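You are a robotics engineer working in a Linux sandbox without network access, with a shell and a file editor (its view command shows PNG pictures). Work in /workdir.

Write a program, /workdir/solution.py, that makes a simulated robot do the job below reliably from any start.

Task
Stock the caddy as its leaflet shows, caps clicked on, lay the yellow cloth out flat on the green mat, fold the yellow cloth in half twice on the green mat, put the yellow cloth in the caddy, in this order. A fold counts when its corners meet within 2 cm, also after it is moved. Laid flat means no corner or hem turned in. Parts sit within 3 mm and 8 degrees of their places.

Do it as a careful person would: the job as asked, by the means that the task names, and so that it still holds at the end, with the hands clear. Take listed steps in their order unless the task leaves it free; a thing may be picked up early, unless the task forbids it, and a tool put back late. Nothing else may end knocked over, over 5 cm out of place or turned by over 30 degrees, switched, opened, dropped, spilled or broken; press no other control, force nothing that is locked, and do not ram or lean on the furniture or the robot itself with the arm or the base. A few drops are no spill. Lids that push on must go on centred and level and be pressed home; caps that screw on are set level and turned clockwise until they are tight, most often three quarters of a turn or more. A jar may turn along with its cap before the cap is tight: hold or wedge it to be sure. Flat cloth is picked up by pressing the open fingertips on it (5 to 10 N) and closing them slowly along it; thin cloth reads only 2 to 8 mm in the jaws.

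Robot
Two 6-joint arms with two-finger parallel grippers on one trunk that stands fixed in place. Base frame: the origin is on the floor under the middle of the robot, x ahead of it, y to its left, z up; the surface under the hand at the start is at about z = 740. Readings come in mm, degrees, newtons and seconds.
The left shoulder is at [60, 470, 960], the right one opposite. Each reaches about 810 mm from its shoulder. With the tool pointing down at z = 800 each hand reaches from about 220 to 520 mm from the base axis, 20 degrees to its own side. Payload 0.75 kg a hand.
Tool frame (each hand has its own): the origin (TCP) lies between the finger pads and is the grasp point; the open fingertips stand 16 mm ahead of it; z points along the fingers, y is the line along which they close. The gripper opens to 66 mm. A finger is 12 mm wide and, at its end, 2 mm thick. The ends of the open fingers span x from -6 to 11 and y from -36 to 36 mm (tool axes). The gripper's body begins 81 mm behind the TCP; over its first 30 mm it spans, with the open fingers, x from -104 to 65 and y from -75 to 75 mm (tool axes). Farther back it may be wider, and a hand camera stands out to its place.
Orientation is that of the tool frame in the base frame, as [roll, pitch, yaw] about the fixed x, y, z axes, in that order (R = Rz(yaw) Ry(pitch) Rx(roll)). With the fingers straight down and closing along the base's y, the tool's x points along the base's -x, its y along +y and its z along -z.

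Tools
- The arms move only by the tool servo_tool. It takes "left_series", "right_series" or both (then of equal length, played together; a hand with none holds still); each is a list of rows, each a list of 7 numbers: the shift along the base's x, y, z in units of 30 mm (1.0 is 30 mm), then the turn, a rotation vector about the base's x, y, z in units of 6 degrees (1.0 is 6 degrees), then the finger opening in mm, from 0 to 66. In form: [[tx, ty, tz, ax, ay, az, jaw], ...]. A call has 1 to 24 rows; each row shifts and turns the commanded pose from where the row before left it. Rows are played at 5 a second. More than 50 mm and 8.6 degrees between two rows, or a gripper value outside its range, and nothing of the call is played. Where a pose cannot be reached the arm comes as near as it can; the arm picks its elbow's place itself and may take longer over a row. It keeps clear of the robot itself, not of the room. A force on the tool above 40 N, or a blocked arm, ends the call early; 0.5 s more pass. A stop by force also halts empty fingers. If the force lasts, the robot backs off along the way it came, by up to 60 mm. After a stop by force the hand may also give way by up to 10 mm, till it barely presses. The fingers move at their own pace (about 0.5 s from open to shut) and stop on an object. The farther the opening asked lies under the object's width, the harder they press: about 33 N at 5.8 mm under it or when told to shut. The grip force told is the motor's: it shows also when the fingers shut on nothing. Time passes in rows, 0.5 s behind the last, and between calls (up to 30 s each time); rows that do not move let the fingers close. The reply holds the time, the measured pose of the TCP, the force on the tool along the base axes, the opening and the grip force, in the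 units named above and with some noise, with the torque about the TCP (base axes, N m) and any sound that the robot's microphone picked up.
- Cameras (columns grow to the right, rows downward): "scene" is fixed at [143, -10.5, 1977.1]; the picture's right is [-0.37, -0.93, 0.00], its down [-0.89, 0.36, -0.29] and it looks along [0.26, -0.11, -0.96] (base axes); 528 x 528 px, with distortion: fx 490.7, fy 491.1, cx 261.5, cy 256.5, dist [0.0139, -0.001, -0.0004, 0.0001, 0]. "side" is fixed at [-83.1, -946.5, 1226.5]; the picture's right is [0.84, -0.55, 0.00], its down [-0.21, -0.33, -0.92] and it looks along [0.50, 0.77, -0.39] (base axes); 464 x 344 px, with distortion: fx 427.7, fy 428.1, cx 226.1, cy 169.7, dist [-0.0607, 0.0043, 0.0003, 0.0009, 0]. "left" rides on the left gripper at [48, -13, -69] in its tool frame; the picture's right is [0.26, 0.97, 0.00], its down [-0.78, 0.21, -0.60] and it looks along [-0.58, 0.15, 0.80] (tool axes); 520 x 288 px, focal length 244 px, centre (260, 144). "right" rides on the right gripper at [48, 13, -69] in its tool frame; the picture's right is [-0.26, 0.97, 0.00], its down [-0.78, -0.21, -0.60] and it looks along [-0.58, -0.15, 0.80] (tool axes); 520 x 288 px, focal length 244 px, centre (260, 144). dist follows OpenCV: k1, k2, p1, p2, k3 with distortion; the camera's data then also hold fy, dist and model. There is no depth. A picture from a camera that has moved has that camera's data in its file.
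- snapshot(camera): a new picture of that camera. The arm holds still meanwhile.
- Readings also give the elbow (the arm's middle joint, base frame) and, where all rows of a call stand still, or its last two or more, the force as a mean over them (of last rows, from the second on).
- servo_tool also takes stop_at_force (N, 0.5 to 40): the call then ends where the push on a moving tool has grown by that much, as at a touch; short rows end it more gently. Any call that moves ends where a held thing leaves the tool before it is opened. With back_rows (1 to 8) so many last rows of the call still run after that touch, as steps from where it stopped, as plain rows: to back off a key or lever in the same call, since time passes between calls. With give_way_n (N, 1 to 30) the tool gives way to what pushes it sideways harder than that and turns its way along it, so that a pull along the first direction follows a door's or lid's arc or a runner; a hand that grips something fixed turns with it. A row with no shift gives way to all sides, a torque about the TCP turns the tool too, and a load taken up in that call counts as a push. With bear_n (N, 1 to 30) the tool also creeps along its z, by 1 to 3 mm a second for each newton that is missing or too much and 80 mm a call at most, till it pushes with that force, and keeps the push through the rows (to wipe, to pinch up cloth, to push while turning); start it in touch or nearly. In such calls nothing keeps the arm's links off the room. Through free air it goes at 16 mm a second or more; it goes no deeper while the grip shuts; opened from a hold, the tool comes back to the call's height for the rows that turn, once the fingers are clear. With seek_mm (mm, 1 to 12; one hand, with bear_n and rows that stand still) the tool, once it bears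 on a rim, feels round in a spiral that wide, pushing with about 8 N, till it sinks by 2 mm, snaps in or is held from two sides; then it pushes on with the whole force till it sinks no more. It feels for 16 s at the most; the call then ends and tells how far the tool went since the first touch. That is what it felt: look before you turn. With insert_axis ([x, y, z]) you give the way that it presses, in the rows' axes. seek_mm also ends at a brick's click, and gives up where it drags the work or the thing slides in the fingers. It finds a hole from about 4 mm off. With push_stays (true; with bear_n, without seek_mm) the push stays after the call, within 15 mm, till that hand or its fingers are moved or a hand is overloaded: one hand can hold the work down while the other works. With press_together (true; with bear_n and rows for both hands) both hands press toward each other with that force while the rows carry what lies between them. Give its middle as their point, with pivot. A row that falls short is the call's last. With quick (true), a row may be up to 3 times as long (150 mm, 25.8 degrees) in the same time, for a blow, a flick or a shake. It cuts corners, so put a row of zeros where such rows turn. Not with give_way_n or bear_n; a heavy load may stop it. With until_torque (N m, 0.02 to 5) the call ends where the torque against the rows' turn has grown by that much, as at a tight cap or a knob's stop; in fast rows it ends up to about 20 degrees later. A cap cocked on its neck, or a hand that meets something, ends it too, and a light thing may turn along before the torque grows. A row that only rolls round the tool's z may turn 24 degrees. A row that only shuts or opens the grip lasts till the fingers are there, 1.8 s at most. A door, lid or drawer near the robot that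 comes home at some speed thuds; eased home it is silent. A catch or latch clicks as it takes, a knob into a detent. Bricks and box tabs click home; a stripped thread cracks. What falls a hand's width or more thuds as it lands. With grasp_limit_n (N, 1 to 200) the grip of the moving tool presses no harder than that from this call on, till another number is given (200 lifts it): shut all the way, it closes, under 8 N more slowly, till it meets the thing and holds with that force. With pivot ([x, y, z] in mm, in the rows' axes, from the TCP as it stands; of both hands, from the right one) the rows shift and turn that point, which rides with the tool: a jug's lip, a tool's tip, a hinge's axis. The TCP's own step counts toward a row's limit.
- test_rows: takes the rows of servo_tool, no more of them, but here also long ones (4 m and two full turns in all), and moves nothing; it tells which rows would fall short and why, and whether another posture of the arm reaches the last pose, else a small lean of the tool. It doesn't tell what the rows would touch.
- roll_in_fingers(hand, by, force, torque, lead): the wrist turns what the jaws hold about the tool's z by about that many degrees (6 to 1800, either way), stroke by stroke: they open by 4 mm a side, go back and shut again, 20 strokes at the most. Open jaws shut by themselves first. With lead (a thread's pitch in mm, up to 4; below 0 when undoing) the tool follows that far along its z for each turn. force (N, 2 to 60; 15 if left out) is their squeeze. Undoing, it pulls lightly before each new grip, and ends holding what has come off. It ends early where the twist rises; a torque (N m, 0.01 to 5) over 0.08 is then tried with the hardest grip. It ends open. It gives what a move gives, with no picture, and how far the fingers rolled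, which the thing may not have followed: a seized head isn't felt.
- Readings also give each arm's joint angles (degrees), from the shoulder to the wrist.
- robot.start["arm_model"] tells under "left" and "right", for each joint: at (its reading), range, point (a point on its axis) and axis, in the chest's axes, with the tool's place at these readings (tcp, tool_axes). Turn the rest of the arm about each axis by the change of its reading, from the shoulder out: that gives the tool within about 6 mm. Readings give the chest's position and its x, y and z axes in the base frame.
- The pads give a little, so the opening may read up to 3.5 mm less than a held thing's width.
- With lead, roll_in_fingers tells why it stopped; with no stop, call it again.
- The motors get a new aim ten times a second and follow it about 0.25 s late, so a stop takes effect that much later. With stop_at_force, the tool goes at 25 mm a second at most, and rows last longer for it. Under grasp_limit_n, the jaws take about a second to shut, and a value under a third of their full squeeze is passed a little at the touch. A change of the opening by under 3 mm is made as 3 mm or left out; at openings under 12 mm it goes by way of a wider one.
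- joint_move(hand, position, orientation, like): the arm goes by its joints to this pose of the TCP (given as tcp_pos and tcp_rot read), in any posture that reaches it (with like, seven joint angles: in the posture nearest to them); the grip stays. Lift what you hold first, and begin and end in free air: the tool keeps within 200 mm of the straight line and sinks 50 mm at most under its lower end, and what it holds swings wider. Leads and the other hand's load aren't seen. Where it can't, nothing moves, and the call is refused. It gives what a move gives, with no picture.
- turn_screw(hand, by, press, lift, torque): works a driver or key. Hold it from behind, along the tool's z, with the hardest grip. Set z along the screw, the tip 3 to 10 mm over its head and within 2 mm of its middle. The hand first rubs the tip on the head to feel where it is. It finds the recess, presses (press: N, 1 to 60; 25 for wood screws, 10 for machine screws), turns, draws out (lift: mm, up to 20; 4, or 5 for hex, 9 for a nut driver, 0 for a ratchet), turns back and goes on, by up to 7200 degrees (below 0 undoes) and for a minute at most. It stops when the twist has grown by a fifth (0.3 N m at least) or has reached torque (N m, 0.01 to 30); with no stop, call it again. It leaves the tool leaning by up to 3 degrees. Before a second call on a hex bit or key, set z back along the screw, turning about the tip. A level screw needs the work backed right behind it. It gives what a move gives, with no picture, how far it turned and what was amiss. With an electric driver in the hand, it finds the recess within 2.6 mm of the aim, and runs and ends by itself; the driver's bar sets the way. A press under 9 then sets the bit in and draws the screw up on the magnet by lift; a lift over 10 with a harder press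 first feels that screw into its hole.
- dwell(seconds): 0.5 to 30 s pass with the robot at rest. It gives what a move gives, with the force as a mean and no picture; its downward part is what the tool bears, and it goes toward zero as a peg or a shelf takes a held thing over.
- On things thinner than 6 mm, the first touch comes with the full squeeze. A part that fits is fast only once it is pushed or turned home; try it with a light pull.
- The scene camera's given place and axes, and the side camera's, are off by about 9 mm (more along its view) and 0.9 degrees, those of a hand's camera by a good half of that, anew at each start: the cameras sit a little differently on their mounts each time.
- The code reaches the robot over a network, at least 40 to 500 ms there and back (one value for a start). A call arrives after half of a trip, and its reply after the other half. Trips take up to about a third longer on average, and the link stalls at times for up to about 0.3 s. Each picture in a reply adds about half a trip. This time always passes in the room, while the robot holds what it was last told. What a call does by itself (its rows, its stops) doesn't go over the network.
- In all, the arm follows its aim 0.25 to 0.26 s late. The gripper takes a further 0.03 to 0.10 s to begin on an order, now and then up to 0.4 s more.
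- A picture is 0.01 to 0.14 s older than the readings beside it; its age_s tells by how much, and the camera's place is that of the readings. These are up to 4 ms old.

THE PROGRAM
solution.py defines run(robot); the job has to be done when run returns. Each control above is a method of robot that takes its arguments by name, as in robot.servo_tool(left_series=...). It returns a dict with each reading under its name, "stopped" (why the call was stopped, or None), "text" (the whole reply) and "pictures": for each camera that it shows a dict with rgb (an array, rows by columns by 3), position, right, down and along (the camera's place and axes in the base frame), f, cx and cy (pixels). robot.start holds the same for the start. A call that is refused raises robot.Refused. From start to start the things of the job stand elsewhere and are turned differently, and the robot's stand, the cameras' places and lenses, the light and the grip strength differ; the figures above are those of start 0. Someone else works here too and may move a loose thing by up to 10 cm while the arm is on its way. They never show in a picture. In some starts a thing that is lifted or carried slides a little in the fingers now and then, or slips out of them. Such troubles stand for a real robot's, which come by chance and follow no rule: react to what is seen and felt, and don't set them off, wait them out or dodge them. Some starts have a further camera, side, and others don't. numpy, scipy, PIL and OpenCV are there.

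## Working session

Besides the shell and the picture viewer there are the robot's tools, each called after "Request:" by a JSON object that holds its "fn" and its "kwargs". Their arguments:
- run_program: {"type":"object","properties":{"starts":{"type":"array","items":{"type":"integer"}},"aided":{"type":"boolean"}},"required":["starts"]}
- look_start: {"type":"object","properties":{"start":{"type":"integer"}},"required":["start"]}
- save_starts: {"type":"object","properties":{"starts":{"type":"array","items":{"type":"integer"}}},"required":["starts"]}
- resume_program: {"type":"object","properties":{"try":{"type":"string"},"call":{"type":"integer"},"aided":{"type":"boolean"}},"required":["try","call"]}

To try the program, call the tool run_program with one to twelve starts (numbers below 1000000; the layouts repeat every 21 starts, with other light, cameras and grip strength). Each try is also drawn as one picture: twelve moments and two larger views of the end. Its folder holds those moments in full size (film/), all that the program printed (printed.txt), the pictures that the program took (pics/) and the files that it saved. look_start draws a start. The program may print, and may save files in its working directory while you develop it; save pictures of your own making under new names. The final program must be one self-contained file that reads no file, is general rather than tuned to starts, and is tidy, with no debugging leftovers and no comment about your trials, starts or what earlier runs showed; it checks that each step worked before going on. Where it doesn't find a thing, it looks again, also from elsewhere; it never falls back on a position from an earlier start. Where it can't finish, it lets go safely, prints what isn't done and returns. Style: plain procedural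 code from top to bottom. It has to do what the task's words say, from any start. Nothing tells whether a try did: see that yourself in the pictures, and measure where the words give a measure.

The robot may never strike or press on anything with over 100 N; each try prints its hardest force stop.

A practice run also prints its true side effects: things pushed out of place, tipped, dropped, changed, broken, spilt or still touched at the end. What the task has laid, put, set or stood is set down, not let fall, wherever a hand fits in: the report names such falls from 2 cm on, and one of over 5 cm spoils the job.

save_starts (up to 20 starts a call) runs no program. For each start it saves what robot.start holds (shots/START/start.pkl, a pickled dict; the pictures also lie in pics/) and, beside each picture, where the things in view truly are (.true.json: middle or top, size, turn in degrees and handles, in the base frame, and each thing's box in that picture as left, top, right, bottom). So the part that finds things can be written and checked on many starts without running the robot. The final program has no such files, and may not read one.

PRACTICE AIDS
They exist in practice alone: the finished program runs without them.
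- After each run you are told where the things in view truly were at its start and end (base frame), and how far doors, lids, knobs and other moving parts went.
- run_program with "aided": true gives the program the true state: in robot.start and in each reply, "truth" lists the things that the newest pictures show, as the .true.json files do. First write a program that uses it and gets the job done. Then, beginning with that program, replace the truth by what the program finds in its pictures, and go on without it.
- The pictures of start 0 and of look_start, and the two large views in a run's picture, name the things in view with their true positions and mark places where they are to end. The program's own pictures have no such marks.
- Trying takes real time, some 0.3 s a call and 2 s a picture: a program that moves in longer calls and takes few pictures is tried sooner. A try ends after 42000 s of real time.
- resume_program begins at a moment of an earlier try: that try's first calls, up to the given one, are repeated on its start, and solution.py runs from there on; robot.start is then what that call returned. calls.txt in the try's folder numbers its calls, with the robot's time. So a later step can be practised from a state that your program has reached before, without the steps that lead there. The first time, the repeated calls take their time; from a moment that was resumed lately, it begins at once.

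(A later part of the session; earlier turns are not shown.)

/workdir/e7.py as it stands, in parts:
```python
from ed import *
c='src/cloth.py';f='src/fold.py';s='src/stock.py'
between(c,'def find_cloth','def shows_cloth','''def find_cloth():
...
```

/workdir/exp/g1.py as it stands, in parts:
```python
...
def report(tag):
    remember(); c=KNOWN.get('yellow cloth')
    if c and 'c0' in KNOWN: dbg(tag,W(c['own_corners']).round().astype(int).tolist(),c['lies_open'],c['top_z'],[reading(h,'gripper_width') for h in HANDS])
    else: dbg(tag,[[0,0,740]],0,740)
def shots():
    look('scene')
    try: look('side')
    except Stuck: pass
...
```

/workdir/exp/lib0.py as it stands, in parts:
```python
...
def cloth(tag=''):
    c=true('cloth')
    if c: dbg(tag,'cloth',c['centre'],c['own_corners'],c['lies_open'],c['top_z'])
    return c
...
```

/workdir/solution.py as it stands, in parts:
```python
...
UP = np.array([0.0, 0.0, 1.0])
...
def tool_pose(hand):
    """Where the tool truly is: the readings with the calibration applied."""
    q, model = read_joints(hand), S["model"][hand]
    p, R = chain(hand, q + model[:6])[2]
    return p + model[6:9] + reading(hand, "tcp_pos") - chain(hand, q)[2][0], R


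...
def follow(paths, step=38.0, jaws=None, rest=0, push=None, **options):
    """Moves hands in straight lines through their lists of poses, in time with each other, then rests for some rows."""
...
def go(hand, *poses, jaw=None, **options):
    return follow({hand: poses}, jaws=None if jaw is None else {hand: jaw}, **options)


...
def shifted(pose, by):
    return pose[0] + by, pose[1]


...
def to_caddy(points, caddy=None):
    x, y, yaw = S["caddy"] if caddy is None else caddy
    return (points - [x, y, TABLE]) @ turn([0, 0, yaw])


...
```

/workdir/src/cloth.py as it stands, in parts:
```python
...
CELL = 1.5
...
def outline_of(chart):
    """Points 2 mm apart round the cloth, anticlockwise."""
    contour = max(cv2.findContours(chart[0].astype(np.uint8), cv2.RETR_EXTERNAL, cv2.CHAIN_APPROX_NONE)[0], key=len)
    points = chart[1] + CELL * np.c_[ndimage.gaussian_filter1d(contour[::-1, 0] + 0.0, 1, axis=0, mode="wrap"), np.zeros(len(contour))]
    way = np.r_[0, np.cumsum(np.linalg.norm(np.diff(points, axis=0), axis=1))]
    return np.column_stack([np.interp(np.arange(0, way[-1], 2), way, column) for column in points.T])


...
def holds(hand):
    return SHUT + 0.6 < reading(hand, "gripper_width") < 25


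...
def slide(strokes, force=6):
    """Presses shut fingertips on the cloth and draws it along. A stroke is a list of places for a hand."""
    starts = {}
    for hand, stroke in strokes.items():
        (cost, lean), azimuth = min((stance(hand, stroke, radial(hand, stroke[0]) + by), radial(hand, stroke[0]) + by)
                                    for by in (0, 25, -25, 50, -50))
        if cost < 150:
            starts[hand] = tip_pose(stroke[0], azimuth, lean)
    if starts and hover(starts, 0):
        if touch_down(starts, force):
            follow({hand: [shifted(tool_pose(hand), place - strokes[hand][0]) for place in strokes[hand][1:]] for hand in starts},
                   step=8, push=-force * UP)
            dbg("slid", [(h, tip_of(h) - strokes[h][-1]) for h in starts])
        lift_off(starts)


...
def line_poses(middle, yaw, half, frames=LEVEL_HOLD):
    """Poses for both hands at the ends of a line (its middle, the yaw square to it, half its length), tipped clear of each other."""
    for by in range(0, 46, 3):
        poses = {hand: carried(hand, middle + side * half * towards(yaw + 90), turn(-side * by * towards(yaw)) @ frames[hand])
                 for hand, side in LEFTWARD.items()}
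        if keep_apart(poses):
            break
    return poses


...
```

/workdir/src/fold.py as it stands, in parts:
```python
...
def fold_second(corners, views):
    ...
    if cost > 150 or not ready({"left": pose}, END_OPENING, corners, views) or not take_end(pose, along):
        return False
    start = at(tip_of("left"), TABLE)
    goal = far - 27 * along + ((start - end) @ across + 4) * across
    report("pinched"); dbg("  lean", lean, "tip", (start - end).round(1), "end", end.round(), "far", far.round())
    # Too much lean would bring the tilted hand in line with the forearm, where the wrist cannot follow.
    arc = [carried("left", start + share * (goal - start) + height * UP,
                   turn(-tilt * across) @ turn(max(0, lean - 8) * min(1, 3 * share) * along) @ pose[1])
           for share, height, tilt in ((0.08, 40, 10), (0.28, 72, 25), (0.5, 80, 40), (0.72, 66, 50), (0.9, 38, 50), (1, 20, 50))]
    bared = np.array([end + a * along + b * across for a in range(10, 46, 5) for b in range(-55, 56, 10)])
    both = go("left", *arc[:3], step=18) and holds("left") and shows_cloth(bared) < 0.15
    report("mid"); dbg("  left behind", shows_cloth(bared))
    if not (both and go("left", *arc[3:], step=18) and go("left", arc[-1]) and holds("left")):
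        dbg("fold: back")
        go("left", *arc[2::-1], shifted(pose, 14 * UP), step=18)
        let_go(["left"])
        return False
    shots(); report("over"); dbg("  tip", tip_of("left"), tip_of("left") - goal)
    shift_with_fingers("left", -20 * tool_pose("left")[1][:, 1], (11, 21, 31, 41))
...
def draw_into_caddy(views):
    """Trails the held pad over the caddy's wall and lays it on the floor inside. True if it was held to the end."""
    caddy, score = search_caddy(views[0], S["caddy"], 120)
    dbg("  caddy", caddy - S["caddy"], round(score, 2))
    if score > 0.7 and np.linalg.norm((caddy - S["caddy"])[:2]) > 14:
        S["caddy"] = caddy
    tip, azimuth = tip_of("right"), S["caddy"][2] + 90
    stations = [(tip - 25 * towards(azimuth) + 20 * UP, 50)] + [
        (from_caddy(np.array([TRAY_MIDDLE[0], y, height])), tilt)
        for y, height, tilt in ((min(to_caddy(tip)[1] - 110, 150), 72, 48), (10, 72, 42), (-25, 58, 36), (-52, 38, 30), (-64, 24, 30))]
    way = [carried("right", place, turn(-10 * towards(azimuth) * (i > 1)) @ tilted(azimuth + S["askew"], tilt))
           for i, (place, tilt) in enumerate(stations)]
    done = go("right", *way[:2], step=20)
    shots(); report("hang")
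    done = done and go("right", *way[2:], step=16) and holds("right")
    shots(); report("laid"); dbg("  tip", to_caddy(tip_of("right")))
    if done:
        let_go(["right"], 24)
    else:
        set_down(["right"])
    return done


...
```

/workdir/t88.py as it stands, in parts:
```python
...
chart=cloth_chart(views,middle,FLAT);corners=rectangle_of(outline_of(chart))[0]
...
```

```bash
cd /workdir && python3 - <<'EOF'
import re
def sub(path, a, b):
    s = open(path).read()
    assert s.count(a) == 1, (path, a, s.count(a))
    open(path, "w").write(s.replace(a, b))
sub("src/cloth.py", '''    points = chart[1] + CELL * np.c_[ndimage.gaussian_filter1d(contour[::-1, 0] + 0.0, 1, axis=0, mode="wrap"), np.zeros(len(contour))]
''', '''    smoothed = ndimage.gaussian_filter1d(contour[::-1, 0] + 0.0, 1, axis=0, mode="wrap")
    points = chart[1] + CELL * np.c_[smoothed, np.zeros(len(contour))]
''')
sub("src/cloth.py", '''            follow({hand: [shifted(tool_pose(hand), place - strokes[hand][0]) for place in strokes[hand][1:]] for hand in starts},
                   step=8, push=-force * UP)
''', '''            follow({hand: [shifted(tool_pose(hand), place - strokes[hand][0]) for place in strokes[hand][1:]]
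                    for hand in starts}, step=8, push=-force * UP)
''')
sub("src/cloth.py", '''"""Poses for both hands at the ends of a line (its middle, the yaw square to it, half its length), tipped clear of each other."""''',
 '''"""Poses for both hands at the ends of a line (middle, yaw square to it, half length), tipped clear of each other."""''')
sub("src/fold.py", '''           for share, height, tilt in ((0.08, 40, 10), (0.28, 72, 25), (0.5, 80, 40), (0.72, 66, 50), (0.9, 38, 50), (1, 20, 50))]
''', '''           for share, height, tilt in ((0.08, 40, 10), (0.28, 72, 25), (0.5, 80, 40), (0.72, 66, 50), (0.9, 38, 50),
                                       (1, 20, 50))]
''')
sub("src/fold.py", '''        for y, height, tilt in ((min(to_caddy(tip)[1] - 110, 150), 72, 48), (10, 72, 42), (-25, 58, 36), (-52, 38, 30), (-64, 24, 30))]
''', '''        for y, height, tilt in ((min(to_caddy(tip)[1] - 110, 150), 72, 48), (10, 72, 42), (-25, 58, 36), (-52, 38, 30),
                                (-64, 24, 30))]
''')
sub("src/fold.py", '''    done = go("right", *way[:2], step=20)
    shots(); report("hang")
    done = done and go("right", *way[2:], step=16) and holds("right")
''', '''    done = go("right", *way[:2], step=20) and go("right", *way[2:], step=16) and holds("right")
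''')
EOF
python3 strip.py solution.py && python3 lint.py solution.py && python3 -c "import ast;ast.parse(open('/workdir/solution.py').read())" && cp solution.py sol_063.py && cp -r src src_063 && head -30 t88.py
```

```text
2349 lines; longest 128
unused ['run']
duplicates []
from fake import *
stage('runs/054_start83',306)
t=time.time();views,middle=find_cloth();print(middle,time.time()-t)
chart=cloth_chart(views,middle,FLAT);corners=rectangle_of(outline_of(chart))[0]
offl.has_moved=lambda *a:False
for over in (0,1,0):
    print(lift_and_lay(views,middle,chart,False,bool(over)),S['held'])
print(lift_and_lay(views,middle,chart,True,False),S['held'])
stage('runs/054_start83',363)
seen=see_folded(2);print(seen and seen[0]); offl.leeway=lambda:99; seen=see_folded(2)
S['robot'].w=2.5;print(scoop(*seen));S['robot'].w=4.5;print(put_in_caddy(*seen))
stage('runs/054_start83',398);offl.leeway=lambda:99; seen=see_folded(2);t=time.time();print(top_layer_lag(seen[0]),time.time()-t)
take_out_of_caddy(seen[0].mean(0),0); draw_back()
```

```bash
cd /workdir && timeout 500 python3 t88.py 2>&1 | tail -15; head -20 fake.py
```

```text
False
  scoop 0 5.539665381201274 539.5034902518425 141.8501667906976
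  scooped [-0.01  6.16  6.66]
pinch [('right', array([362.56, 145.3 , 759.49]), 4.5)]
  caddy [-8.  0.  0.] 0.95
laid
  tip [-31.9  -63.92  15.58]
True
FOLD2
  area 0 flaw 6.7 [146. 142. 146. 150.] [[398.0, -336.0], [544.0, -347.0], [559.0, -206.0], [414.0, -187.0]] [ -7.  -8. -13. -14.]
Fold 2 lies flush; its edges are straight within 7 mm.
  peer right 38 [ 532. -165.  885.] [ 0.  -0.4 -0.9]
  lag [3 1]
3.1622776601683795 0.14175939559936523
pinch [('right', array([ 474.43, -217.67,  740.39]), 4.0)]
# kinematic stand-in for smoke tests: poses follow rows, pictures come from a stored run
from offl import *
import offl,time
class Kin:
    Refused=RuntimeError
    def __init__(s,rep,pics_): s.rep=dict(rep); s.pics=pics_; s.q={h:np.delete(rep[h+'_joint angles'],2)*np.array([m,1,1,m,1,m]) for h,m in(('left',-1),('right',1))}; s.w=4.0
    def servo_tool(s,**kw):
        for h,m in (('left',-1),('right',1)):
            if h+'_series' not in kw: continue
            assert 1<=len(kw[h+'_series'])<=24
            p,R=chain(h,s.q[h])[2]
            for r in kw[h+'_series']:
                r=np.array(r); assert np.isfinite(r).all() and 0<=r[6]<=66,r
                p=p+30*r[:3];R=turn(6*r[3:6])@R; s.q[h]=joints_for(h,(p,R),s.q[h])
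            s.rep[h+'_joint angles']=np.insert(s.q[h]*np.array([m,1,1,m,1,m]),2,0); s.rep[h+'_tcp_pos']=chain(h,s.q[h])[2][0]; s.rep[h+'_gripper_width']=max(r[6],s.w)
        s.rep['stopped']=None; return dict(s.rep)
    def snapshot(s,camera): return {'pictures':{camera:s.pics[camera]}}
    def test_rows(s,**k): return {}
def stage(run,n):
    L=load(run)
```

Request:
{"fn": "run_program", "kwargs": {"starts": [103,104,105,106,107,108,109,110,111,112,113,114]}}

```text
start 103: the program ran to its end; ended at 1914 s after 1143 calls; force stops 0; side effects: none; picture: runs/066_start103/film.png
truly, at the start (base frame, mm): blue spray bottle middle [319.0, -260.0, 793.0], turned -83.0 degrees; swab tube middle [308.0, -486.0, 781.0], turned 82.0 degrees; yellow dusting brush middle [404.0, -448.0, 785.0], turned -121.0 degrees; red air puffer middle [345.0, -132.0, 796.0], turned -47.0 degrees; orange spray cap middle [369.0, -31.0, 752.0], turned 73.0 degrees; green swab lid middle [285.0, -394.0, 748.0], turned 175.0 degrees; yellow cloth middle [522.0, -69.0, 758.0], its own corners [[470.0, -35.0, 741.0], [451.0, -103.0, 776.0], [628.0, -155.0, 741.0], [537.0, -11.0, 767.0]], 23% lying open; green mat top [575.0, -34.0, 740.0], turned -90.0 degrees; caddy top [471.0, -310.0, 744.0], turned -90.0 degrees; white cleaning caddy middle [500.0, -310.0, 754.0], turned -90.0 degrees
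truly, at the end (base frame, mm): blue spray bottle middle [602.0, -240.0, 797.0], turned -45.0 degrees; swab tube middle [602.0, -288.0, 785.0], turned -169.0 degrees; yellow dusting brush middle [602.0, -330.0, 789.0], turned -89.0 degrees; red air puffer middle [601.0, -377.0, 800.0], turned -52.0 degrees; orange spray cap middle [602.0, -240.0, 842.0], turned 88.0 degrees; green swab lid middle [602.0, -288.0, 824.0], turned -52.0 degrees; yellow cloth middle [482.0, -325.0, 749.0], its own corners [[558.0, -268.0, 763.0], [555.0, -266.0, 745.0], [557.0, -260.0, 745.0], [555.0, -254.0, 750.0]], 26% lying open; green mat top [575.0, -34.0, 740.0], turned -90.0 degrees; caddy top [471.0, -310.0, 744.0], turned -90.0 degrees; brass thumb nut middle [357.0, -620.0, 750.0], turned -90.0 degrees; finned aluminium block middle [447.0, -648.0, 757.0], turned -86.0 degrees; burnt processor middle [262.0, -633.0, 755.0], turned -90.0 degrees; brass thumb nut middle [357.0, -676.0, 750.0], turned -90.0 degrees; pink chip rest middle [262.0, -633.0, 746.0], turned -90.0 degrees; white data lead middle [392.0, 672.0, 743.0]; white cleaning caddy middle [500.0, -310.0, 754.0], turned -90.0 degrees
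The bottle is in its place.
The tube is in its place.
The brush is in its place.
The puffer is in its place.
The lid is in its place.
The cap is in its place.
The cloth lies flat, with its corners within 6 mm of a square's.
Fold 1 is askew; its edges are straight within 8 mm.
The cloth is laid out anew.
The cloth lies flat, with its corners within 5 mm of a square's.
Fold 1 lies flush; its edges are straight within 6 mm.
Fold 2 is askew; its edges are straight within 21 mm.
The cloth is laid out anew.
The cloth lies flat, with its corners within 6 mm of a square's.
Fold 1 lies flush; its edges are straight within 8 mm.
Fold 2 lies flush; its edges are straight within 8 mm.
Fold 2 lies flush; its edges are straight within 6 mm.
The cloth lies in the caddy; its top corner is seen 25 mm within its outline.
The cloth is laid out anew.
The cloth lies flat, with its corners within 8 mm of a square's.
Fold 1 lies flush; its edges are straight within 6 mm.
Fold 2 lies flush; its edges are straight within 11 mm.
Fold 2 lies flush; its edges are straight within 8 mm.
The cloth lies in the caddy; its top corner is seen 19 mm within its outline.
The caddy is stocked, and the cloth lies folded in it.

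start 104: the program ran to its end; ended at 816 s after 512 calls; force stops 0; side effects: none; picture: runs/066_start104/film.png
truly, at the start (base frame, mm): blue spray bottle middle [390.0, -33.0, 794.0], turned -29.0 degrees; swab tube middle [320.0, -260.0, 781.0], turned -40.0 degrees; yellow dusting brush middle [296.0, -188.0, 785.0], turned -80.0 degrees; red air puffer middle [284.0, -47.0, 796.0], turned 34.0 degrees; orange spray cap middle [328.0, -353.0, 752.0], turned 89.0 degrees; green swab lid middle [363.0, -403.0, 748.0], turned 140.0 degrees; yellow cloth middle [463.0, -48.0, 759.0], its own corners [[410.0, 5.0, 741.0], [399.0, -91.0, 784.0], [544.0, -131.0, 741.0], [510.0, 5.0, 744.0]], 26% lying open; green mat top [574.0, 15.0, 740.0], turned -90.0 degrees; caddy top [471.0, -260.0, 744.0], turned -90.0 degrees; white cleaning caddy middle [500.0, -260.0, 754.0], turned -90.0 degrees; caddy leaflet middle [765.0, -143.0, 873.0], turned -87.0 degrees; brass thumb nut middle [357.0, -570.0, 750.0], turned -90.0 degrees
truly, at the end (base frame, mm): blue spray bottle middle [601.0, -190.0, 797.0], turned -50.0 degrees; swab tube middle [602.0, -237.0, 785.0], turned 10.0 degrees; yellow dusting brush middle [601.0, -280.0, 789.0], turned -89.0 degrees; red air puffer middle [601.0, -327.0, 800.0], turned 12.0 degrees; orange spray cap middle [601.0, -190.0, 842.0], turned 170.0 degrees; green swab lid middle [602.0, -237.0, 824.0], turned 111.0 degrees; yellow cloth middle [482.0, -274.0, 748.0], its own corners [[555.0, -209.0, 746.0], [560.0, -211.0, 748.0], [560.0, -216.0, 752.0], [556.0, -211.0, 745.0]], 26% lying open; green mat top [574.0, 15.0, 740.0], turned -90.0 degrees; caddy top [470.0, -260.0, 744.0], turned -90.0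 degrees; brass thumb nut middle [357.0, -570.0, 750.0], turned -90.0 degrees; finned aluminium block middle [447.0, -598.0, 757.0], turned -86.0 degrees; burnt processor middle [262.0, -583.0, 755.0], turned -90.0 degrees; brass thumb nut middle [357.0, -626.0, 750.0], turned -90.0 degrees; pink chip rest middle [262.0, -583.0, 746.0], turned -90.0 degrees; white cleaning caddy middle [499.0, -260.0, 754.0], turned -90.0 degrees; white data lead middle [392.0, 722.0, 743.0]
The bottle is in its place.
The tube is in its place.
The brush is in its place.
The puffer is in its place.
The lid is in its place.
The cap is in its place.
The cloth lies flat, with its corners within 4 mm of a square's.
Fold 1 lies flush; its edges are straight within 6 mm.
Fold 2 lies flush; its edges are straight within 10 mm.
Fold 2 lies flush; its edges are straight within 9 mm.
The cloth lies in the caddy; its top corner is seen 10 mm within its outline.
The caddy is stocked, and the cloth lies folded in it.

start 105: the program ran to its end; ended at 858 s after 487 calls; force stops 0; side effects: none; picture: runs/066_start105/film.png
truly, at the start (base frame, mm): blue spray bottle middle [393.0, -454.0, 793.0], turned -93.0 degrees; swab tube middle [340.0, -459.0, 781.0], turned 42.0 degrees; yellow dusting brush middle [288.0, -250.0, 785.0], turned -97.0 degrees; red air puffer middle [359.0, -151.0, 796.0], turned -36.0 degrees; orange spray cap middle [301.0, -513.0, 752.0], turned -149.0 degrees; green swab lid middle [290.0, -336.0, 748.0], turned -67.0 degrees; yellow cloth middle [494.0, -137.0, 763.0], its own corners [[464.0, -96.0, 741.0], [408.0, -142.0, 764.0], [572.0, -219.0, 768.0], [532.0, -93.0, 741.0]], 22% lying open; green mat top [574.0, -35.0, 740.0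], turned -90.0 degrees; caddy top [471.0, -310.0, 744.0], turned -90.0 degrees; white cleaning caddy middle [500.0, -310.0, 754.0], turned -90.0 degrees; caddy leaflet middle [763.0, -215.0, 873.0], turned -88.0 degrees; brass thumb nut middle [357.0, -620.0, 750.0], turned -90.0 degrees; finned aluminium block middle [447.0, -648.0, 757.0], turned -86.0 degrees; burnt processor middle [262.0, -633.0, 755.0], turned -90.0 degrees; pink chip rest middle [262.0, -633.0, 746.0], turned -90.0 degrees
truly, at the end (base frame, mm): blue spray bottle middle [602.0, -240.0, 797.0], turned -28.0 degrees; swab tube middle [602.0, -288.0, 785.0], turned 143.0 degrees; yellow dusting brush middle [602.0, -330.0, 789.0], turned -91.0 degrees; red air puffer middle [601.0, -377.0, 800.0], turned -35.0 degrees; orange spray cap middle [602.0, -240.0, 842.0], turned -123.0 degrees; green swab lid middle [602.0, -288.0, 824.0], turned -135.0 degrees; yellow cloth middle [485.0, -329.0, 749.0], its own corners [[562.0, -272.0, 745.0], [561.0, -269.0, 746.0], [558.0, -255.0, 748.0], [554.0, -268.0, 761.0]], 27% lying open; green mat top [574.0, -35.0, 740.0], turned -90.0 degrees; caddy top [471.0, -310.0, 744.0], turned -90.0 degrees; brass thumb nut middle [357.0, -620.0, 750.0], turned -90.0 degrees; finned aluminium block middle [447.0, -648.0, 757.0], turned -86.0 degrees; burnt processor middle [262.0, -633.0, 755.0], turned -90.0 degrees; brass thumb nut middle [357.0, -676.0, 750.0], turned -90.0 degrees; pink chip rest middle [262.0, -633.0, 746.0], turned -90.0 degrees; white cleaning caddy middle [500.0, -310.0, 754.0], turned -90.0 degrees; white data lead middle [392.0, 672.0, 743.0]
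The bottle is in its place.
The tube is in its place.
The brush is in its place.
The puffer is in its place.
The lid is in its place.
The cap is in its place.
The cloth lies flat, with its corners within 4 mm of a square's.
Fold 1 lies flush; its edges are straight within 4 mm.
Fold 2 lies flush; its edges are straight within 7 mm.
Fold 2 lies flush; its edges are straight within 6 mm.
The cloth lies in the caddy; its top corner is seen 19 mm within its outline.
The caddy is stocked, and the cloth lies folded in it.

start 106: the program ran to its end; ended at 1013 s after 631 calls; force stops 0; side effects: none; picture: runs/066_start106/film.png
truly, at the start (base frame, mm): blue spray bottle middle [412.0, -445.0, 793.0], turned 9.0 degrees; swab tube middle [510.0, -413.0, 781.0], turned 136.0 degrees; yellow dusting brush middle [323.0, -206.0, 785.0], turned -73.0 degrees; red air puffer middle [404.0, 41.0, 796.0], turned -85.0 degrees; orange spray cap middle [329.0, -28.0, 752.0], turned -75.0 degrees; green swab lid middle [328.0, -149.0, 748.0], turned 165.0 degrees; yellow cloth middle [509.0, -32.0, 756.0], its own corners [[458.0, 3.0, 741.0], [438.0, -77.0, 749.0], [621.0, -75.0, 741.0], [522.0, 33.0, 741.0]], 27% lying open; green mat top [574.0, 15.0, 740.0], turned -90.0 degrees; caddy top [471.0, -260.0, 744.0], turned -90.0 degrees; white cleaning caddy middle [500.0, -260.0, 754.0], turned -90.0 degrees
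truly, at the end (base frame, mm): blue spray bottle middle [601.0, -191.0, 797.0], turned 81.0 degrees; swab tube middle [601.0, -238.0, 785.0], turned 171.0 degrees; yellow dusting brush middle [600.0, -280.0, 789.0], turned -90.0 degrees; red air puffer middle [629.0, -298.0, 791.0], turned -64.0 degrees; orange spray cap middle [601.0, -191.0, 842.0], turned -76.0 degrees; green swab lid middle [601.0, -238.0, 824.0], turned -142.0 degrees; yellow cloth middle [475.0, -270.0, 748.0], its own corners [[550.0, -203.0, 746.0], [553.0, -205.0, 751.0], [554.0, -217.0, 761.0], [548.0, -209.0, 745.0]], 27% lying open; green mat top [574.0, 15.0, 740.0], turned -90.0 degrees; caddy top [470.0, -260.0, 744.0], turned -90.0 degrees; brass thumb nut middle [357.0, -570.0, 750.0], turned -90.0 degrees; finned aluminium block middle [447.0, -598.0, 757.0], turned -86.0 degrees; brass thumb nut middle [357.0, -626.0, 750.0], turned -90.0 degrees; burnt processor middle [262.0, -583.0, 755.0], turned -90.0 degrees; pink chip rest middle [262.0, -583.0, 746.0], turned -90.0 degrees; white cleaning caddy middle [499.0, -261.0, 754.0], turned -90.0 degrees; white data lead middle [392.0, 722.0, 743.0]
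The bottle is in its place.
The tube is in its place.
The brush is in its place.
The puffer is in its place.
The lid is in its place.
The cap is in its place.
The cloth lies flat, with its corners within 8 mm of a square's.
Fold 1 lies flush; its edges are straight within 6 mm.
Fold 2 lies flush; its edges are straight within 8 mm.
Fold 2 lies flush; its edges are straight within 7 mm.
The cloth lies in the caddy; its top corner is seen 18 mm within its outline.
The caddy is stocked, and the cloth lies folded in it.

start 107: the program ran to its end; ended at 1379 s after 860 calls; force stops 0; side effects: none; picture: runs/066_start107/film.png
truly, at the start (base frame, mm): blue spray bottle middle [427.0, 68.0, 793.0], turned 163.0 degrees; swab tube middle [472.0, -370.0, 781.0], turned -32.0 degrees; yellow dusting brush middle [280.0, -174.0, 785.0], turned -78.0 degrees; red air puffer middle [368.0, -4.0, 796.0], turned 71.0 degrees; orange spray cap middle [292.0, -382.0, 752.0], turned -180.0 degrees; green swab lid middle [316.0, -303.0, 748.0], turned 39.0 degrees; yellow cloth middle [538.0, 10.0, 758.0], its own corners [[502.0, 43.0, 741.0], [480.0, -34.0, 747.0], [645.0, -57.0, 741.0], [556.0, 65.0, 741.0]], 24% lying open; green mat top [574.0, 66.0, 740.0], turned -90.0 degrees; caddy top [471.0, -210.0, 744.0], turned -90.0 degrees; white cleaning caddy middle [500.0, -210.0, 754.0], turned -90.0 degrees
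truly, at the end (base frame, mm): blue spray bottle middle [602.0, -139.0, 797.0], turned 154.0 degrees; swab tube middle [603.0, -187.0, 785.0], turned 44.0 degrees; yellow dusting brush middle [602.0, -229.0, 789.0], turned -89.0 degrees; red air puffer middle [602.0, -277.0, 800.0], turned 59.0 degrees; orange spray cap middle [602.0, -139.0, 842.0], turned 167.0 degrees; green swab lid middle [603.0, -187.0, 824.0], turned 135.0 degrees; yellow cloth middle [483.0, -225.0, 749.0], its own corners [[556.0, -157.0, 753.0], [558.0, -165.0, 751.0], [558.0, -165.0, 745.0], [549.0, -161.0, 765.0]], 26% lying open; green mat top [574.0, 66.0, 740.0], turned -90.0 degrees; caddy top [472.0, -210.0, 744.0], turned -90.0 degrees; brass thumb nut middle [357.0, -520.0, 750.0], turned -90.0 degrees; finned aluminium block middle [447.0, -548.0, 757.0], turned -86.0 degrees; brass thumb nut middle [357.0, -576.0, 750.0], turned -90.0 degrees; burnt processor middle [262.0, -533.0, 755.0], turned -90.0 degrees; pink chip rest middle [262.0, -533.0, 746.0], turned -90.0 degrees; black clamp bar middle [257.0, -718.0, 744.0], turned -88.0 degrees; white cleaning caddy middle [501.0, -210.0, 754.0], turned -90.0 degrees
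The bottle is in its place.
The tube is in its place.
The brush is in its place.
The puffer is in its place.
The lid is in its place.
The cap is in its place.
The cloth lies flat, with its corners within 7 mm of a square's.
Fold 1 is askew; its edges are straight within 15 mm.
The cloth is laid out anew.
The cloth lies flat, with its corners within 3 mm of a square's.
Fold 1 lies flush; its edges are straight within 6 mm.
Fold 2 is askew; its edges are straight within 15 mm.
The cloth is laid out anew.
The cloth lies flat, with its corners within 8 mm of a square's.
Fold 1 lies flush; its edges are straight within 6 mm.
Fold 2 lies flush; its edges are straight within 12 mm.
Fold 2 lies flush; its edges are straight within 5 mm.
The cloth lies in the caddy; its top corner is seen 14 mm within its outline.
The caddy is stocked, and the cloth lies folded in it.

start 108: the program ran to its end; ended at 1013 s after 652 calls; force stops 0; side effects: none; picture: runs/066_start108/film.png
truly, at the start (base frame, mm): blue spray bottle middle [374.0, -201.0, 793.0], turned 73.0 degrees; swab tube middle [353.0, -400.0, 781.0], turned -75.0 degrees; yellow dusting brush middle [367.0, -288.0, 785.0], turned -96.0 degrees; red air puffer middle [504.0, -71.0, 796.0], turned 70.0 degrees; orange spray cap middle [372.0, 80.0, 752.0], turned 139.0 degrees; green swab lid middle [482.0, -410.0, 748.0], turned -130.0 degrees; yellow cloth middle [565.0, 8.0, 758.0], its own corners [[520.0, 42.0, 741.0], [475.0, -22.0, 754.0], [668.0, -53.0, 741.0], [560.0, 66.0, 755.0]], 27% lying open; green mat top [624.0, 15.0, 740.0], turned -90.0 degrees; caddy top [521.0, -260.0, 744.0], turned -90.0 degrees
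truly, at the end (base frame, mm): blue spray bottle middle [651.0, -190.0, 797.0], turned 121.0 degrees; swab tube middle [652.0, -238.0, 785.0], turned -1.0 degrees; yellow dusting brush middle [651.0, -281.0, 789.0], turned -90.0 degrees; red air puffer middle [650.0, -328.0, 800.0], turned 73.0 degrees; orange spray cap middle [651.0, -190.0, 842.0], turned 134.0 degrees; green swab lid middle [652.0, -238.0, 824.0], turned 117.0 degrees; yellow cloth middle [522.0, -268.0, 749.0], its own corners [[600.0, -211.0, 747.0], [595.0, -210.0, 751.0], [601.0, -202.0, 749.0], [598.0, -215.0, 748.0]], 26% lying open; green mat top [624.0, 15.0, 740.0], turned -90.0 degrees; caddy top [520.0, -260.0, 744.0], turned -90.0 degrees; brass thumb nut middle [407.0, -570.0, 750.0], turned -90.0 degrees; burnt processor middle [312.0, -583.0, 755.0], turned -90.0 degrees; pink chip rest middle [312.0, -583.0, 746.0], turned -90.0 degrees; brass thumb nut middle [407.0, -626.0, 750.0], turned -90.0 degrees; finned aluminium block middle [497.0, -598.0, 757.0], turned -86.0 degrees; white data lead middle [442.0, 722.0, 743.0]; black clamp bar middle [307.0, -768.0, 744.0], turned -88.0 degrees
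The bottle is in its place.
The tube is in its place.
The brush is in its place.
The puffer is in its place.
The lid is in its place.
The cap is in its place.
The cloth lies flat, with its corners within 7 mm of a square's.
Fold 1 lies flush; its edges are straight within 7 mm.
Fold 1 is askew; its edges are straight within 10 mm.
The cloth is laid out anew.
The cloth lies flat, with its corners within 6 mm of a square's.
Fold 1 lies flush; its edges are straight within 4 mm.
Fold 2 lies flush; its edges are straight within 9 mm.
Fold 2 lies flush; its edges are straight within 6 mm.
The cloth lies in the caddy; its top corner is seen 2 mm within its outline.
The caddy is stocked, and the cloth lies folded in it.

start 109: the program ran to its end; ended at 920 s after 635 calls; force stops 0; side effects: none; picture: runs/066_start109/film.png
truly, at the start (base frame, mm): blue spray bottle middle [310.0, -376.0, 793.0], turned -63.0 degrees; swab tube middle [397.0, -416.0, 781.0], turned -2.0 degrees; yellow dusting brush middle [303.0, -288.0, 785.0], turned -66.0 degrees; red air puffer middle [411.0, -2.0, 796.0], turned -20.0 degrees; orange spray cap middle [307.0, -137.0, 752.0], turned -124.0 degrees; green swab lid middle [477.0, -122.0, 748.0], turned -169.0 degrees; yellow cloth middle [511.0, -10.0, 758.0], its own corners [[455.0, 13.0, 743.0], [451.0, -64.0, 746.0], [619.0, -69.0, 741.0], [525.0, 52.0, 741.0]], 24% lying open; green mat top [574.0, 15.0, 740.0], turned -90.0 degrees; caddy top [471.0, -260.0, 744.0], turned -90.0 degrees; white cleaning caddy middle [500.0, -260.0, 754.0], turned -90.0 degrees; caddy leaflet middle [774.0, -210.0, 873.0], turned -90.0 degrees
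truly, at the end (base frame, mm): blue spray bottle middle [602.0, -191.0, 797.0], turned 4.0 degrees; swab tube middle [602.0, -238.0, 785.0], turned 78.0 degrees; yellow dusting brush middle [602.0, -281.0, 789.0], turned -90.0 degrees; red air puffer middle [602.0, -328.0, 800.0], turned -31.0 degrees; orange spray cap middle [602.0, -191.0, 842.0], turned 167.0 degrees; green swab lid middle [602.0, -238.0, 824.0], turned 165.0 degrees; yellow cloth middle [481.0, -274.0, 749.0], its own corners [[559.0, -208.0, 753.0], [558.0, -217.0, 749.0], [557.0, -213.0, 745.0], [558.0, -217.0, 756.0]], 27% lying open; green mat top [574.0, 15.0, 740.0], turned -90.0 degrees; caddy top [471.0, -261.0, 744.0], turned -90.0 degrees; brass thumb nut middle [357.0, -570.0, 750.0], turned -90.0 degrees; finned aluminium block middle [447.0, -598.0, 757.0], turned -86.0 degrees; brass thumb nut middle [357.0, -626.0, 750.0], turned -90.0 degrees; burnt processor middle [262.0, -583.0, 755.0], turned -90.0 degrees; pink chip rest middle [262.0, -583.0, 746.0], turned -90.0 degrees; white cleaning caddy middle [500.0, -261.0, 754.0], turned -90.0 degrees; white data lead middle [392.0, 722.0, 743.0]
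The bottle is in its place.
The tube is in its place.
The brush is in its place.
The puffer is in its place.
The lid is in its place.
The cap is in its place.
The cloth lies flat, with its corners within 5 mm of a square's.
Fold 1 lies flush; its edges are straight within 6 mm.
Fold 2 lies flush; its edges are straight within 13 mm.
Fold 2 lies flush; its edges are straight within 7 mm.
The cloth lies in the caddy; its top corner is seen 14 mm within its outline.
The caddy is stocked, and the cloth lies folded in it.

start 110: the program ran to its end; ended at 1648 s after 984 calls; force stops 0; side effects: none; picture: runs/066_start110/film.png
truly, at the start (base frame, mm): blue spray bottle middle [294.0, 38.0, 793.0], turned -24.0 degrees; swab tube middle [456.0, -414.0, 781.0], turned 94.0 degrees; yellow dusting brush middle [314.0, -206.0, 785.0], turned -88.0 degrees; red air puffer middle [491.0, -79.0, 796.0], turned 46.0 degrees; orange spray cap middle [314.0, -79.0, 752.0], turned -86.0 degrees; green swab lid middle [362.0, -398.0, 748.0], turned -97.0 degrees; yellow cloth middle [481.0, 24.0, 758.0], its own corners [[432.0, 59.0, 741.0], [399.0, -10.0, 747.0], [594.0, -38.0, 741.0], [481.0, 83.0, 748.0]], 28% lying open; green mat top [574.0, 15.0, 740.0], turned -90.0 degrees; caddy top [471.0, -260.0, 744.0], turned -90.0 degrees; white cleaning caddy middle [500.0, -260.0, 754.0], turned -90.0 degrees
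truly, at the end (base frame, mm): blue spray bottle middle [601.0, -189.0, 797.0], turned -50.0 degrees; swab tube middle [601.0, -237.0, 785.0], turned 143.0 degrees; yellow dusting brush middle [601.0, -279.0, 789.0], turned -90.0 degrees; red air puffer middle [600.0, -327.0, 800.0], turned 51.0 degrees; orange spray cap middle [601.0, -189.0, 842.0], turned -44.0 degrees; green swab lid middle [601.0, -237.0, 824.0], turned -134.0 degrees; yellow cloth middle [476.0, -268.0, 749.0], its own corners [[551.0, -212.0, 765.0], [550.0, -208.0, 745.0], [550.0, -205.0, 747.0], [549.0, -203.0, 747.0]], 26% lying open; green mat top [574.0, 15.0, 740.0], turned -90.0 degrees; caddy top [469.0, -260.0, 744.0], turned -90.0 degrees; brass thumb nut middle [357.0, -570.0, 750.0], turned -90.0 degrees; finned aluminium block middle [447.0, -598.0, 757.0], turned -86.0 degrees; burnt processor middle [262.0, -583.0, 755.0], turned -90.0 degrees; brass thumb nut middle [357.0, -626.0, 750.0], turned -90.0 degrees; pink chip rest middle [262.0, -583.0, 746.0], turned -90.0 degrees; white cleaning caddy middle [498.0, -260.0, 754.0], turned -90.0 degrees; white data lead middle [392.0, 722.0, 743.0]
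The bottle is in its place.
The tube is in its place.
The brush is in its place.
The puffer is in its place.
The lid is in its place.
The cap is in its place.
The cloth lies flat, with its corners within 5 mm of a square's.
Fold 1 lies flush; its edges are straight within 7 mm.
Fold 2 is askew; its edges are straight within 13 mm.
The cloth is laid out anew.
The cloth lies flat, with its corners within 7 mm of a square's.
Fold 1 is askew; its edges are straight within 18 mm.
The cloth is laid out anew.
The cloth lies flat, with its corners within 7 mm of a square's.
Fold 1 lies flush; its edges are straight within 5 mm.
Fold 2 lies flush; its edges are straight within 9 mm.
Fold 2 lies flush; its edges are straight within 6 mm.
The cloth lies in the caddy; its top corner is seen 15 mm within its outline.
The caddy is stocked, and the cloth lies folded in it.

start 111: the program ran to its end; ended at 1579 s after 1021 calls; force stops 0; side effects: none; picture: runs/066_start111/film.png
truly, at the start (base frame, mm): blue spray bottle middle [288.0, -202.0, 793.0], turned -95.0 degrees; swab tube middle [374.0, -412.0, 781.0], turned -82.0 degrees; yellow dusting brush middle [292.0, -328.0, 785.0], turned -67.0 degrees; red air puffer middle [394.0, -41.0, 796.0], turned -152.0 degrees; orange spray cap middle [329.0, -424.0, 752.0], turned -143.0 degrees; green swab lid middle [361.0, -104.0, 748.0], turned 57.0 degrees; yellow cloth middle [506.0, 65.0, 756.0], its own corners [[463.0, 108.0, 741.0], [424.0, 38.0, 754.0], [586.0, -8.0, 741.0], [534.0, 128.0, 742.0]], 29% lying open; green mat top [574.0, 15.0, 740.0], turned -90.0 degrees; caddy top [471.0, -260.0, 744.0], turned -90.0 degrees; white cleaning caddy middle [500.0, -260.0, 754.0], turned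 -90.0 degrees
truly, at the end (base frame, mm): blue spray bottle middle [601.0, -190.0, 797.0], turned -56.0 degrees; swab tube middle [602.0, -238.0, 785.0], turned 8.0 degrees; yellow dusting brush middle [602.0, -280.0, 789.0], turned -89.0 degrees; red air puffer middle [601.0, -327.0, 800.0], turned -159.0 degrees; orange spray cap middle [601.0, -190.0, 842.0], turned 162.0 degrees; green swab lid middle [602.0, -238.0, 824.0], turned 119.0 degrees; yellow cloth middle [479.0, -269.0, 750.0], its own corners [[551.0, -211.0, 746.0], [552.0, -200.0, 745.0], [553.0, -206.0, 757.0], [552.0, -213.0, 745.0]], 26% lying open; green mat top [574.0, 15.0, 740.0], turned -90.0 degrees; caddy top [471.0, -260.0, 744.0], turned -90.0 degrees; brass thumb nut middle [357.0, -570.0, 750.0], turned -90.0 degrees; finned aluminium block middle [447.0, -598.0, 757.0], turned -86.0 degrees; brass thumb nut middle [357.0, -626.0, 750.0], turned -90.0 degrees; burnt processor middle [262.0, -583.0, 755.0], turned -90.0 degrees; pink chip rest middle [262.0, -583.0, 746.0], turned -90.0 degrees; white cleaning caddy middle [500.0, -260.0, 754.0], turned -90.0 degrees; white data lead middle [392.0, 722.0, 743.0]
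The bottle is in its place.
The tube is in its place.
The brush is in its place.
The puffer is in its place.
The lid is in its place.
The cap is in its place.
The cloth lies flat, with its corners within 8 mm of a square's.
Fold 1 lies flush; its edges are straight within 6 mm.
Fold 2 lies flush; its edges are straight within 12 mm.
Fold 2 lies flush; its edges are straight within 14 mm.
The cloth lies in the caddy; its top corner is seen 28 mm within its outline.
The cloth is laid out anew.
The cloth lies flat, with its corners within 5 mm of a square's.
Fold 1 lies flush; its edges are straight within 4 mm.
Fold 2 is askew; its edges are straight within 13 mm.
The cloth is laid out anew.
The cloth lies flat, with its corners within 8 mm of a square's.
Fold 1 lies flush; its edges are straight within 7 mm.
Fold 2 lies flush; its edges are straight within 8 mm.
Fold 2 lies flush; its edges are straight within 11 mm.
The cloth lies in the caddy; its top corner is seen 11 mm within its outline.
The caddy is stocked, and the cloth lies folded in it.

start 112: the program ran to its end; ended at 831 s after 539 calls; force stops 1, the hardest at 59 N; side effects: clean caddy tipped; clean blower is still touched; clean cap is still touched; clean lid is still touched; picture: runs/066_start112/film.png
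truly, at the start (base frame, mm): blue spray bottle middle [301.0, -373.0, 793.0], turned -42.0 degrees; swab tube middle [459.0, -466.0, 781.0], turned 52.0 degrees; yellow dusting brush middle [287.0, -252.0, 785.0], turned -84.0 degrees; red air puffer middle [358.0, 7.0, 796.0], turned 175.0 degrees; orange spray cap middle [387.0, -417.0, 752.0], turned 33.0 degrees; green swab lid middle [330.0, -227.0, 748.0], turned -19.0 degrees; yellow cloth middle [488.0, 7.0, 757.0], its own corners [[452.0, 72.0, 741.0], [431.0, -51.0, 750.0], [536.0, -78.0, 741.0], [547.0, 57.0, 741.0]], 30% lying open; green mat top [574.0, 16.0, 740.0], turned -90.0 degrees; caddy top [471.0, -260.0, 744.0], turned -90.0 degrees; white cleaning caddy middle [500.0, -260.0, 754.0], turned -90.0 degrees
truly, at the end (base frame, mm): blue spray bottle middle [211.0, -115.0, 781.0], turned 26.0 degrees; swab tube middle [213.0, -161.0, 767.0], turned 106.0 degrees; yellow dusting brush middle [211.0, -203.0, 769.0], turned -91.0 degrees; red air puffer middle [207.0, -252.0, 780.0], turned 139.0 degrees; orange spray cap middle [188.0, -117.0, 820.0], turned -19.0 degrees; green swab lid middle [188.0, -159.0, 797.0], turned 54.0 degrees; yellow cloth middle [475.0, -263.0, 746.0], its own corners [[546.0, -206.0, 750.0], [545.0, -195.0, 741.0], [549.0, -196.0, 742.0], [548.0, -195.0, 744.0]], 25% lying open; green mat top [574.0, 16.0, 740.0], turned -90.0 degrees; caddy top [135.0, -184.0, 655.0], turned -90.0 degrees; brass thumb nut middle [357.0, -570.0, 750.0], turned -90.0 degrees; finned aluminium block middle [447.0, -598.0, 757.0], turned -86.0 degrees; burnt processor middle [262.0, -583.0, 755.0], turned -90.0 degrees; brass thumb nut middle [357.0, -626.0, 750.0], turned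 -90.0 degrees; pink chip rest middle [262.0, -583.0, 746.0], turned -90.0 degrees; white data lead middle [392.0, 722.0, 743.0]; blue network lead middle [467.0, 723.0, 743.0]
The bottle is in its place.
The tube is in its place.
The brush is in its place.
The puffer is in its place.
The lid is in its place.
The cap is in its place.
The cloth lies flat, with its corners within 4 mm of a square's.
Fold 1 lies flush; its edges are straight within 4 mm.
Fold 2 lies flush; its edges are straight within 8 mm.
Fold 2 lies flush; its edges are straight within 10 mm.
The cloth lies in the caddy; its top corner is seen 18 mm within its outline.
The caddy is stocked, and the cloth lies folded in it.

start 113: the program ran to its end; ended at 1375 s after 724 calls; force stops 0; side effects: none; picture: runs/066_start113/film.png
truly, at the start (base frame, mm): blue spray bottle middle [304.0, -392.0, 793.0], turned -68.0 degrees; swab tube middle [377.0, -478.0, 781.0], turned 148.0 degrees; yellow dusting brush middle [289.0, -313.0, 785.0], turned -108.0 degrees; red air puffer middle [422.0, -72.0, 796.0], turned 39.0 degrees; orange spray cap middle [476.0, -424.0, 752.0], turned -19.0 degrees; green swab lid middle [325.0, -156.0, 748.0], turned -5.0 degrees; yellow cloth middle [438.0, 36.0, 756.0], its own corners [[408.0, 76.0, 741.0], [354.0, 34.0, 748.0], [512.0, -73.0, 741.0], [478.0, 84.0, 746.0]], 26% lying open; green mat top [574.0, 16.0, 740.0], turned -90.0 degrees; caddy top [471.0, -260.0, 744.0], turned -90.0 degrees; white cleaning caddy middle [500.0, -260.0, 754.0], turned -90.0 degrees
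truly, at the end (base frame, mm): blue spray bottle middle [599.0, -190.0, 797.0], turned 2.0 degrees; swab tube middle [600.0, -238.0, 785.0], turned -104.0 degrees; yellow dusting brush middle [600.0, -280.0, 789.0], turned -91.0 degrees; red air puffer middle [599.0, -328.0, 800.0], turned 36.0 degrees; orange spray cap middle [599.0, -190.0, 842.0], turned 64.0 degrees; green swab lid middle [600.0, -238.0, 824.0], turned 82.0 degrees; yellow cloth middle [474.0, -262.0, 750.0], its own corners [[549.0, -198.0, 748.0], [550.0, -194.0, 750.0], [546.0, -199.0, 753.0], [548.0, -200.0, 746.0]], 26% lying open; green mat top [574.0, 16.0, 740.0], turned -90.0 degrees; caddy top [469.0, -260.0, 744.0], turned -90.0 degrees; brass thumb nut middle [357.0, -570.0, 750.0], turned -90.0 degrees; finned aluminium block middle [447.0, -598.0, 757.0], turned -86.0 degrees; brass thumb nut middle [357.0, -626.0, 750.0], turned -90.0 degrees; burnt processor middle [262.0, -583.0, 755.0], turned -90.0 degrees; pink chip rest middle [262.0, -583.0, 746.0], turned -90.0 degrees; white cleaning caddy middle [498.0, -260.0, 754.0], turned -90.0 degrees; white data lead middle [392.0, 722.0, 743.0]
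The bottle is in its place.
The tube is in its place.
The brush is in its place.
The puffer is in its place.
The lid is in its place.
The cap is in its place.
The cloth lies flat, with its corners within 6 mm of a square's.
Fold 1 lies flush; its edges are straight within 5 mm.
Fold 2 is askew; its edges are straight within 19 mm.
The cloth is laid out anew.
The cloth lies flat, with its corners within 7 mm of a square's.
Fold 1 lies flush; its edges are straight within 6 mm.
Fold 2 lies flush; its edges are straight within 8 mm.
Fold 2 lies flush; its edges are straight within 8 mm.
The cloth lies in the caddy; its top corner is seen 8 mm within its outline.
The caddy is stocked, and the cloth lies folded in it.

start 114: the program ran to its end; ended at 2110 s after 1327 calls; force stops 1, the hardest at 45 N; side effects: clean spray on the floor; clean cap on the floor; picture: runs/066_start114/film.png
truly, at the start (base frame, mm): blue spray bottle middle [396.0, 22.0, 793.0], turned 56.0 degrees; swab tube middle [385.0, -441.0, 781.0], turned -100.0 degrees; yellow dusting brush middle [298.0, -293.0, 785.0], turned -74.0 degrees; red air puffer middle [264.0, 6.0, 796.0], turned 122.0 degrees; orange spray cap middle [295.0, -77.0, 752.0], turned 175.0 degrees; green swab lid middle [300.0, -350.0, 748.0], turned 98.0 degrees; yellow cloth middle [485.0, -70.0, 756.0], its own corners [[438.0, -37.0, 741.0], [412.0, -107.0, 745.0], [594.0, -115.0, 741.0], [481.0, 3.0, 743.0]], 28% lying open; green mat top [574.0, 16.0, 740.0], turned -90.0 degrees; caddy top [471.0, -260.0, 744.0], turned -90.0 degrees; white cleaning caddy middle [500.0, -260.0, 754.0], turned -90.0 degrees; caddy leaflet middle [762.0, -225.0, 873.0], turned -92.0 degrees
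truly, at the end (base frame, mm): blue spray bottle middle [277.0, 182.0, 17.0], turned -96.0 degrees; swab tube middle [335.0, -459.0, 766.0], turned 73.0 degrees; yellow dusting brush middle [413.0, -542.0, 818.0], turned -88.0 degrees; red air puffer middle [348.0, -516.0, 786.0], turned -152.0 degrees; orange spray cap middle [322.0, 177.0, 17.0], turned -96.0 degrees; green swab lid middle [277.0, -451.0, 761.0], turned -63.0 degrees; yellow cloth middle [473.0, -267.0, 745.0], its own corners [[545.0, -200.0, 745.0], [548.0, -204.0, 745.0], [547.0, -203.0, 741.0], [542.0, -203.0, 747.0]], 26% lying open; green mat top [574.0, 16.0, 740.0], turned -90.0 degrees; caddy top [287.0, -534.0, 761.0], turned -88.0 degrees; white cleaning caddy middle [315.0, -531.0, 773.0], turned -88.0 degrees; brass thumb nut middle [357.0, -570.0, 750.0], turned -90.0 degrees; finned aluminium block middle [448.0, -605.0, 757.0], turned -87.0 degrees; brass thumb nut middle [357.0, -626.0, 750.0], turned -90.0 degrees; burnt processor middle [261.0, -579.0, 755.0], turned -91.0 degrees; pink chip rest middle [262.0, -583.0, 746.0], turned -90.0 degrees; white data lead middle [392.0, 722.0, 743.0]
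The bottle is in its place.
The tube is in its place.
The brush is in its place.
The puffer is in its place.
The lid is in its place.
The cap is in its place.
The cloth lies flat, with its corners within 6 mm of a square's.
Fold 1 lies flush; its edges are straight within 7 mm.
Fold 2 is askew; its edges are straight within 8 mm.
The cloth is laid out anew.
The cloth lies flat, with its corners within 5 mm of a square's.
Fold 1 lies flush; its edges are straight within 8 mm.
Fold 2 lies flush; its edges are straight within 6 mm.
Fold 2 lies flush; its edges are straight within 8 mm.
The cloth lies in the caddy; its top corner is seen 23 mm within its outline.
The cloth is laid out anew.
The cloth lies flat, with its corners within 5 mm of a square's.
Fold 1 lies flush; its edges are straight within 6 mm.
Fold 2 lies flush; its edges are straight within 10 mm.
Fold 2 lies flush; its edges are straight within 13 mm.
The cloth lies in the caddy; its top corner is seen 14 mm within its outline.
The caddy is stocked, and the cloth lies folded in it.
```

```bash
cd /workdir && ls runs/066_start112 runs/066_start112/film && tail -25 runs/066_start112/calls.txt && tail -25 runs/066_start114/calls.txt
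```

```text
runs/066_start112:
calls.txt
film
film.png
pics
printed.txt
solution.py

runs/066_start112/film:
00_0s.png
01_41s.png
02_82s.png
03_137s.png
04_219s.png
05_330s.png
06_440s.png
07_518s.png
08_586s.png
09_655s.png
10_746s.png
11_831s.png
515 790.3 s servo_tool
516 791.2 s servo_tool
517 792.1 s servo_tool
518 793.3 s servo_tool
519 794.5 s servo_tool
520 795.4 s servo_tool
521 798.5 s servo_tool
522 799.6 s servo_tool
523 803.4 s servo_tool
524 807.2 s servo_tool
525 808.9 s servo_tool
526 809.9 s servo_tool
527 811.3 s servo_tool
528 813.2 s servo_tool
529 813.3 s snapshot
530 816.4 s servo_tool
531 816.5 s snapshot
532 816.7 s snapshot
533 820.2 s servo_tool
534 824.7 s servo_tool
535 825.8 s servo_tool
536 825.9 s snapshot
537 827.2 s servo_tool
538 828.0 s servo_tool
539 830.7 s servo_tool
1303 2069.7 s servo_tool
1304 2070.9 s servo_tool
1305 2072.2 s servo_tool
1306 2073.0 s servo_tool
1307 2076.0 s servo_tool
1308 2077.0 s servo_tool
1309 2080.7 s servo_tool
1310 2084.5 s servo_tool
1311 2086.7 s servo_tool
1312 2087.7 s servo_tool
1313 2089.2 s servo_tool
1314 2091.1 s servo_tool
1315 2092.3 s servo_tool
1316 2092.4 s snapshot
1317 2093.7 s servo_tool
1318 2096.7 s servo_tool
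1319 2096.8 s snapshot
1320 2096.9 s snapshot
1321 2100.1 s servo_tool
1322 2104.6 s servo_tool
1323 2105.6 s servo_tool
1324 2105.7 s snapshot
1325 2106.8 s servo_tool
1326 2107.6 s servo_tool
1327 2110.2 s servo_tool
```

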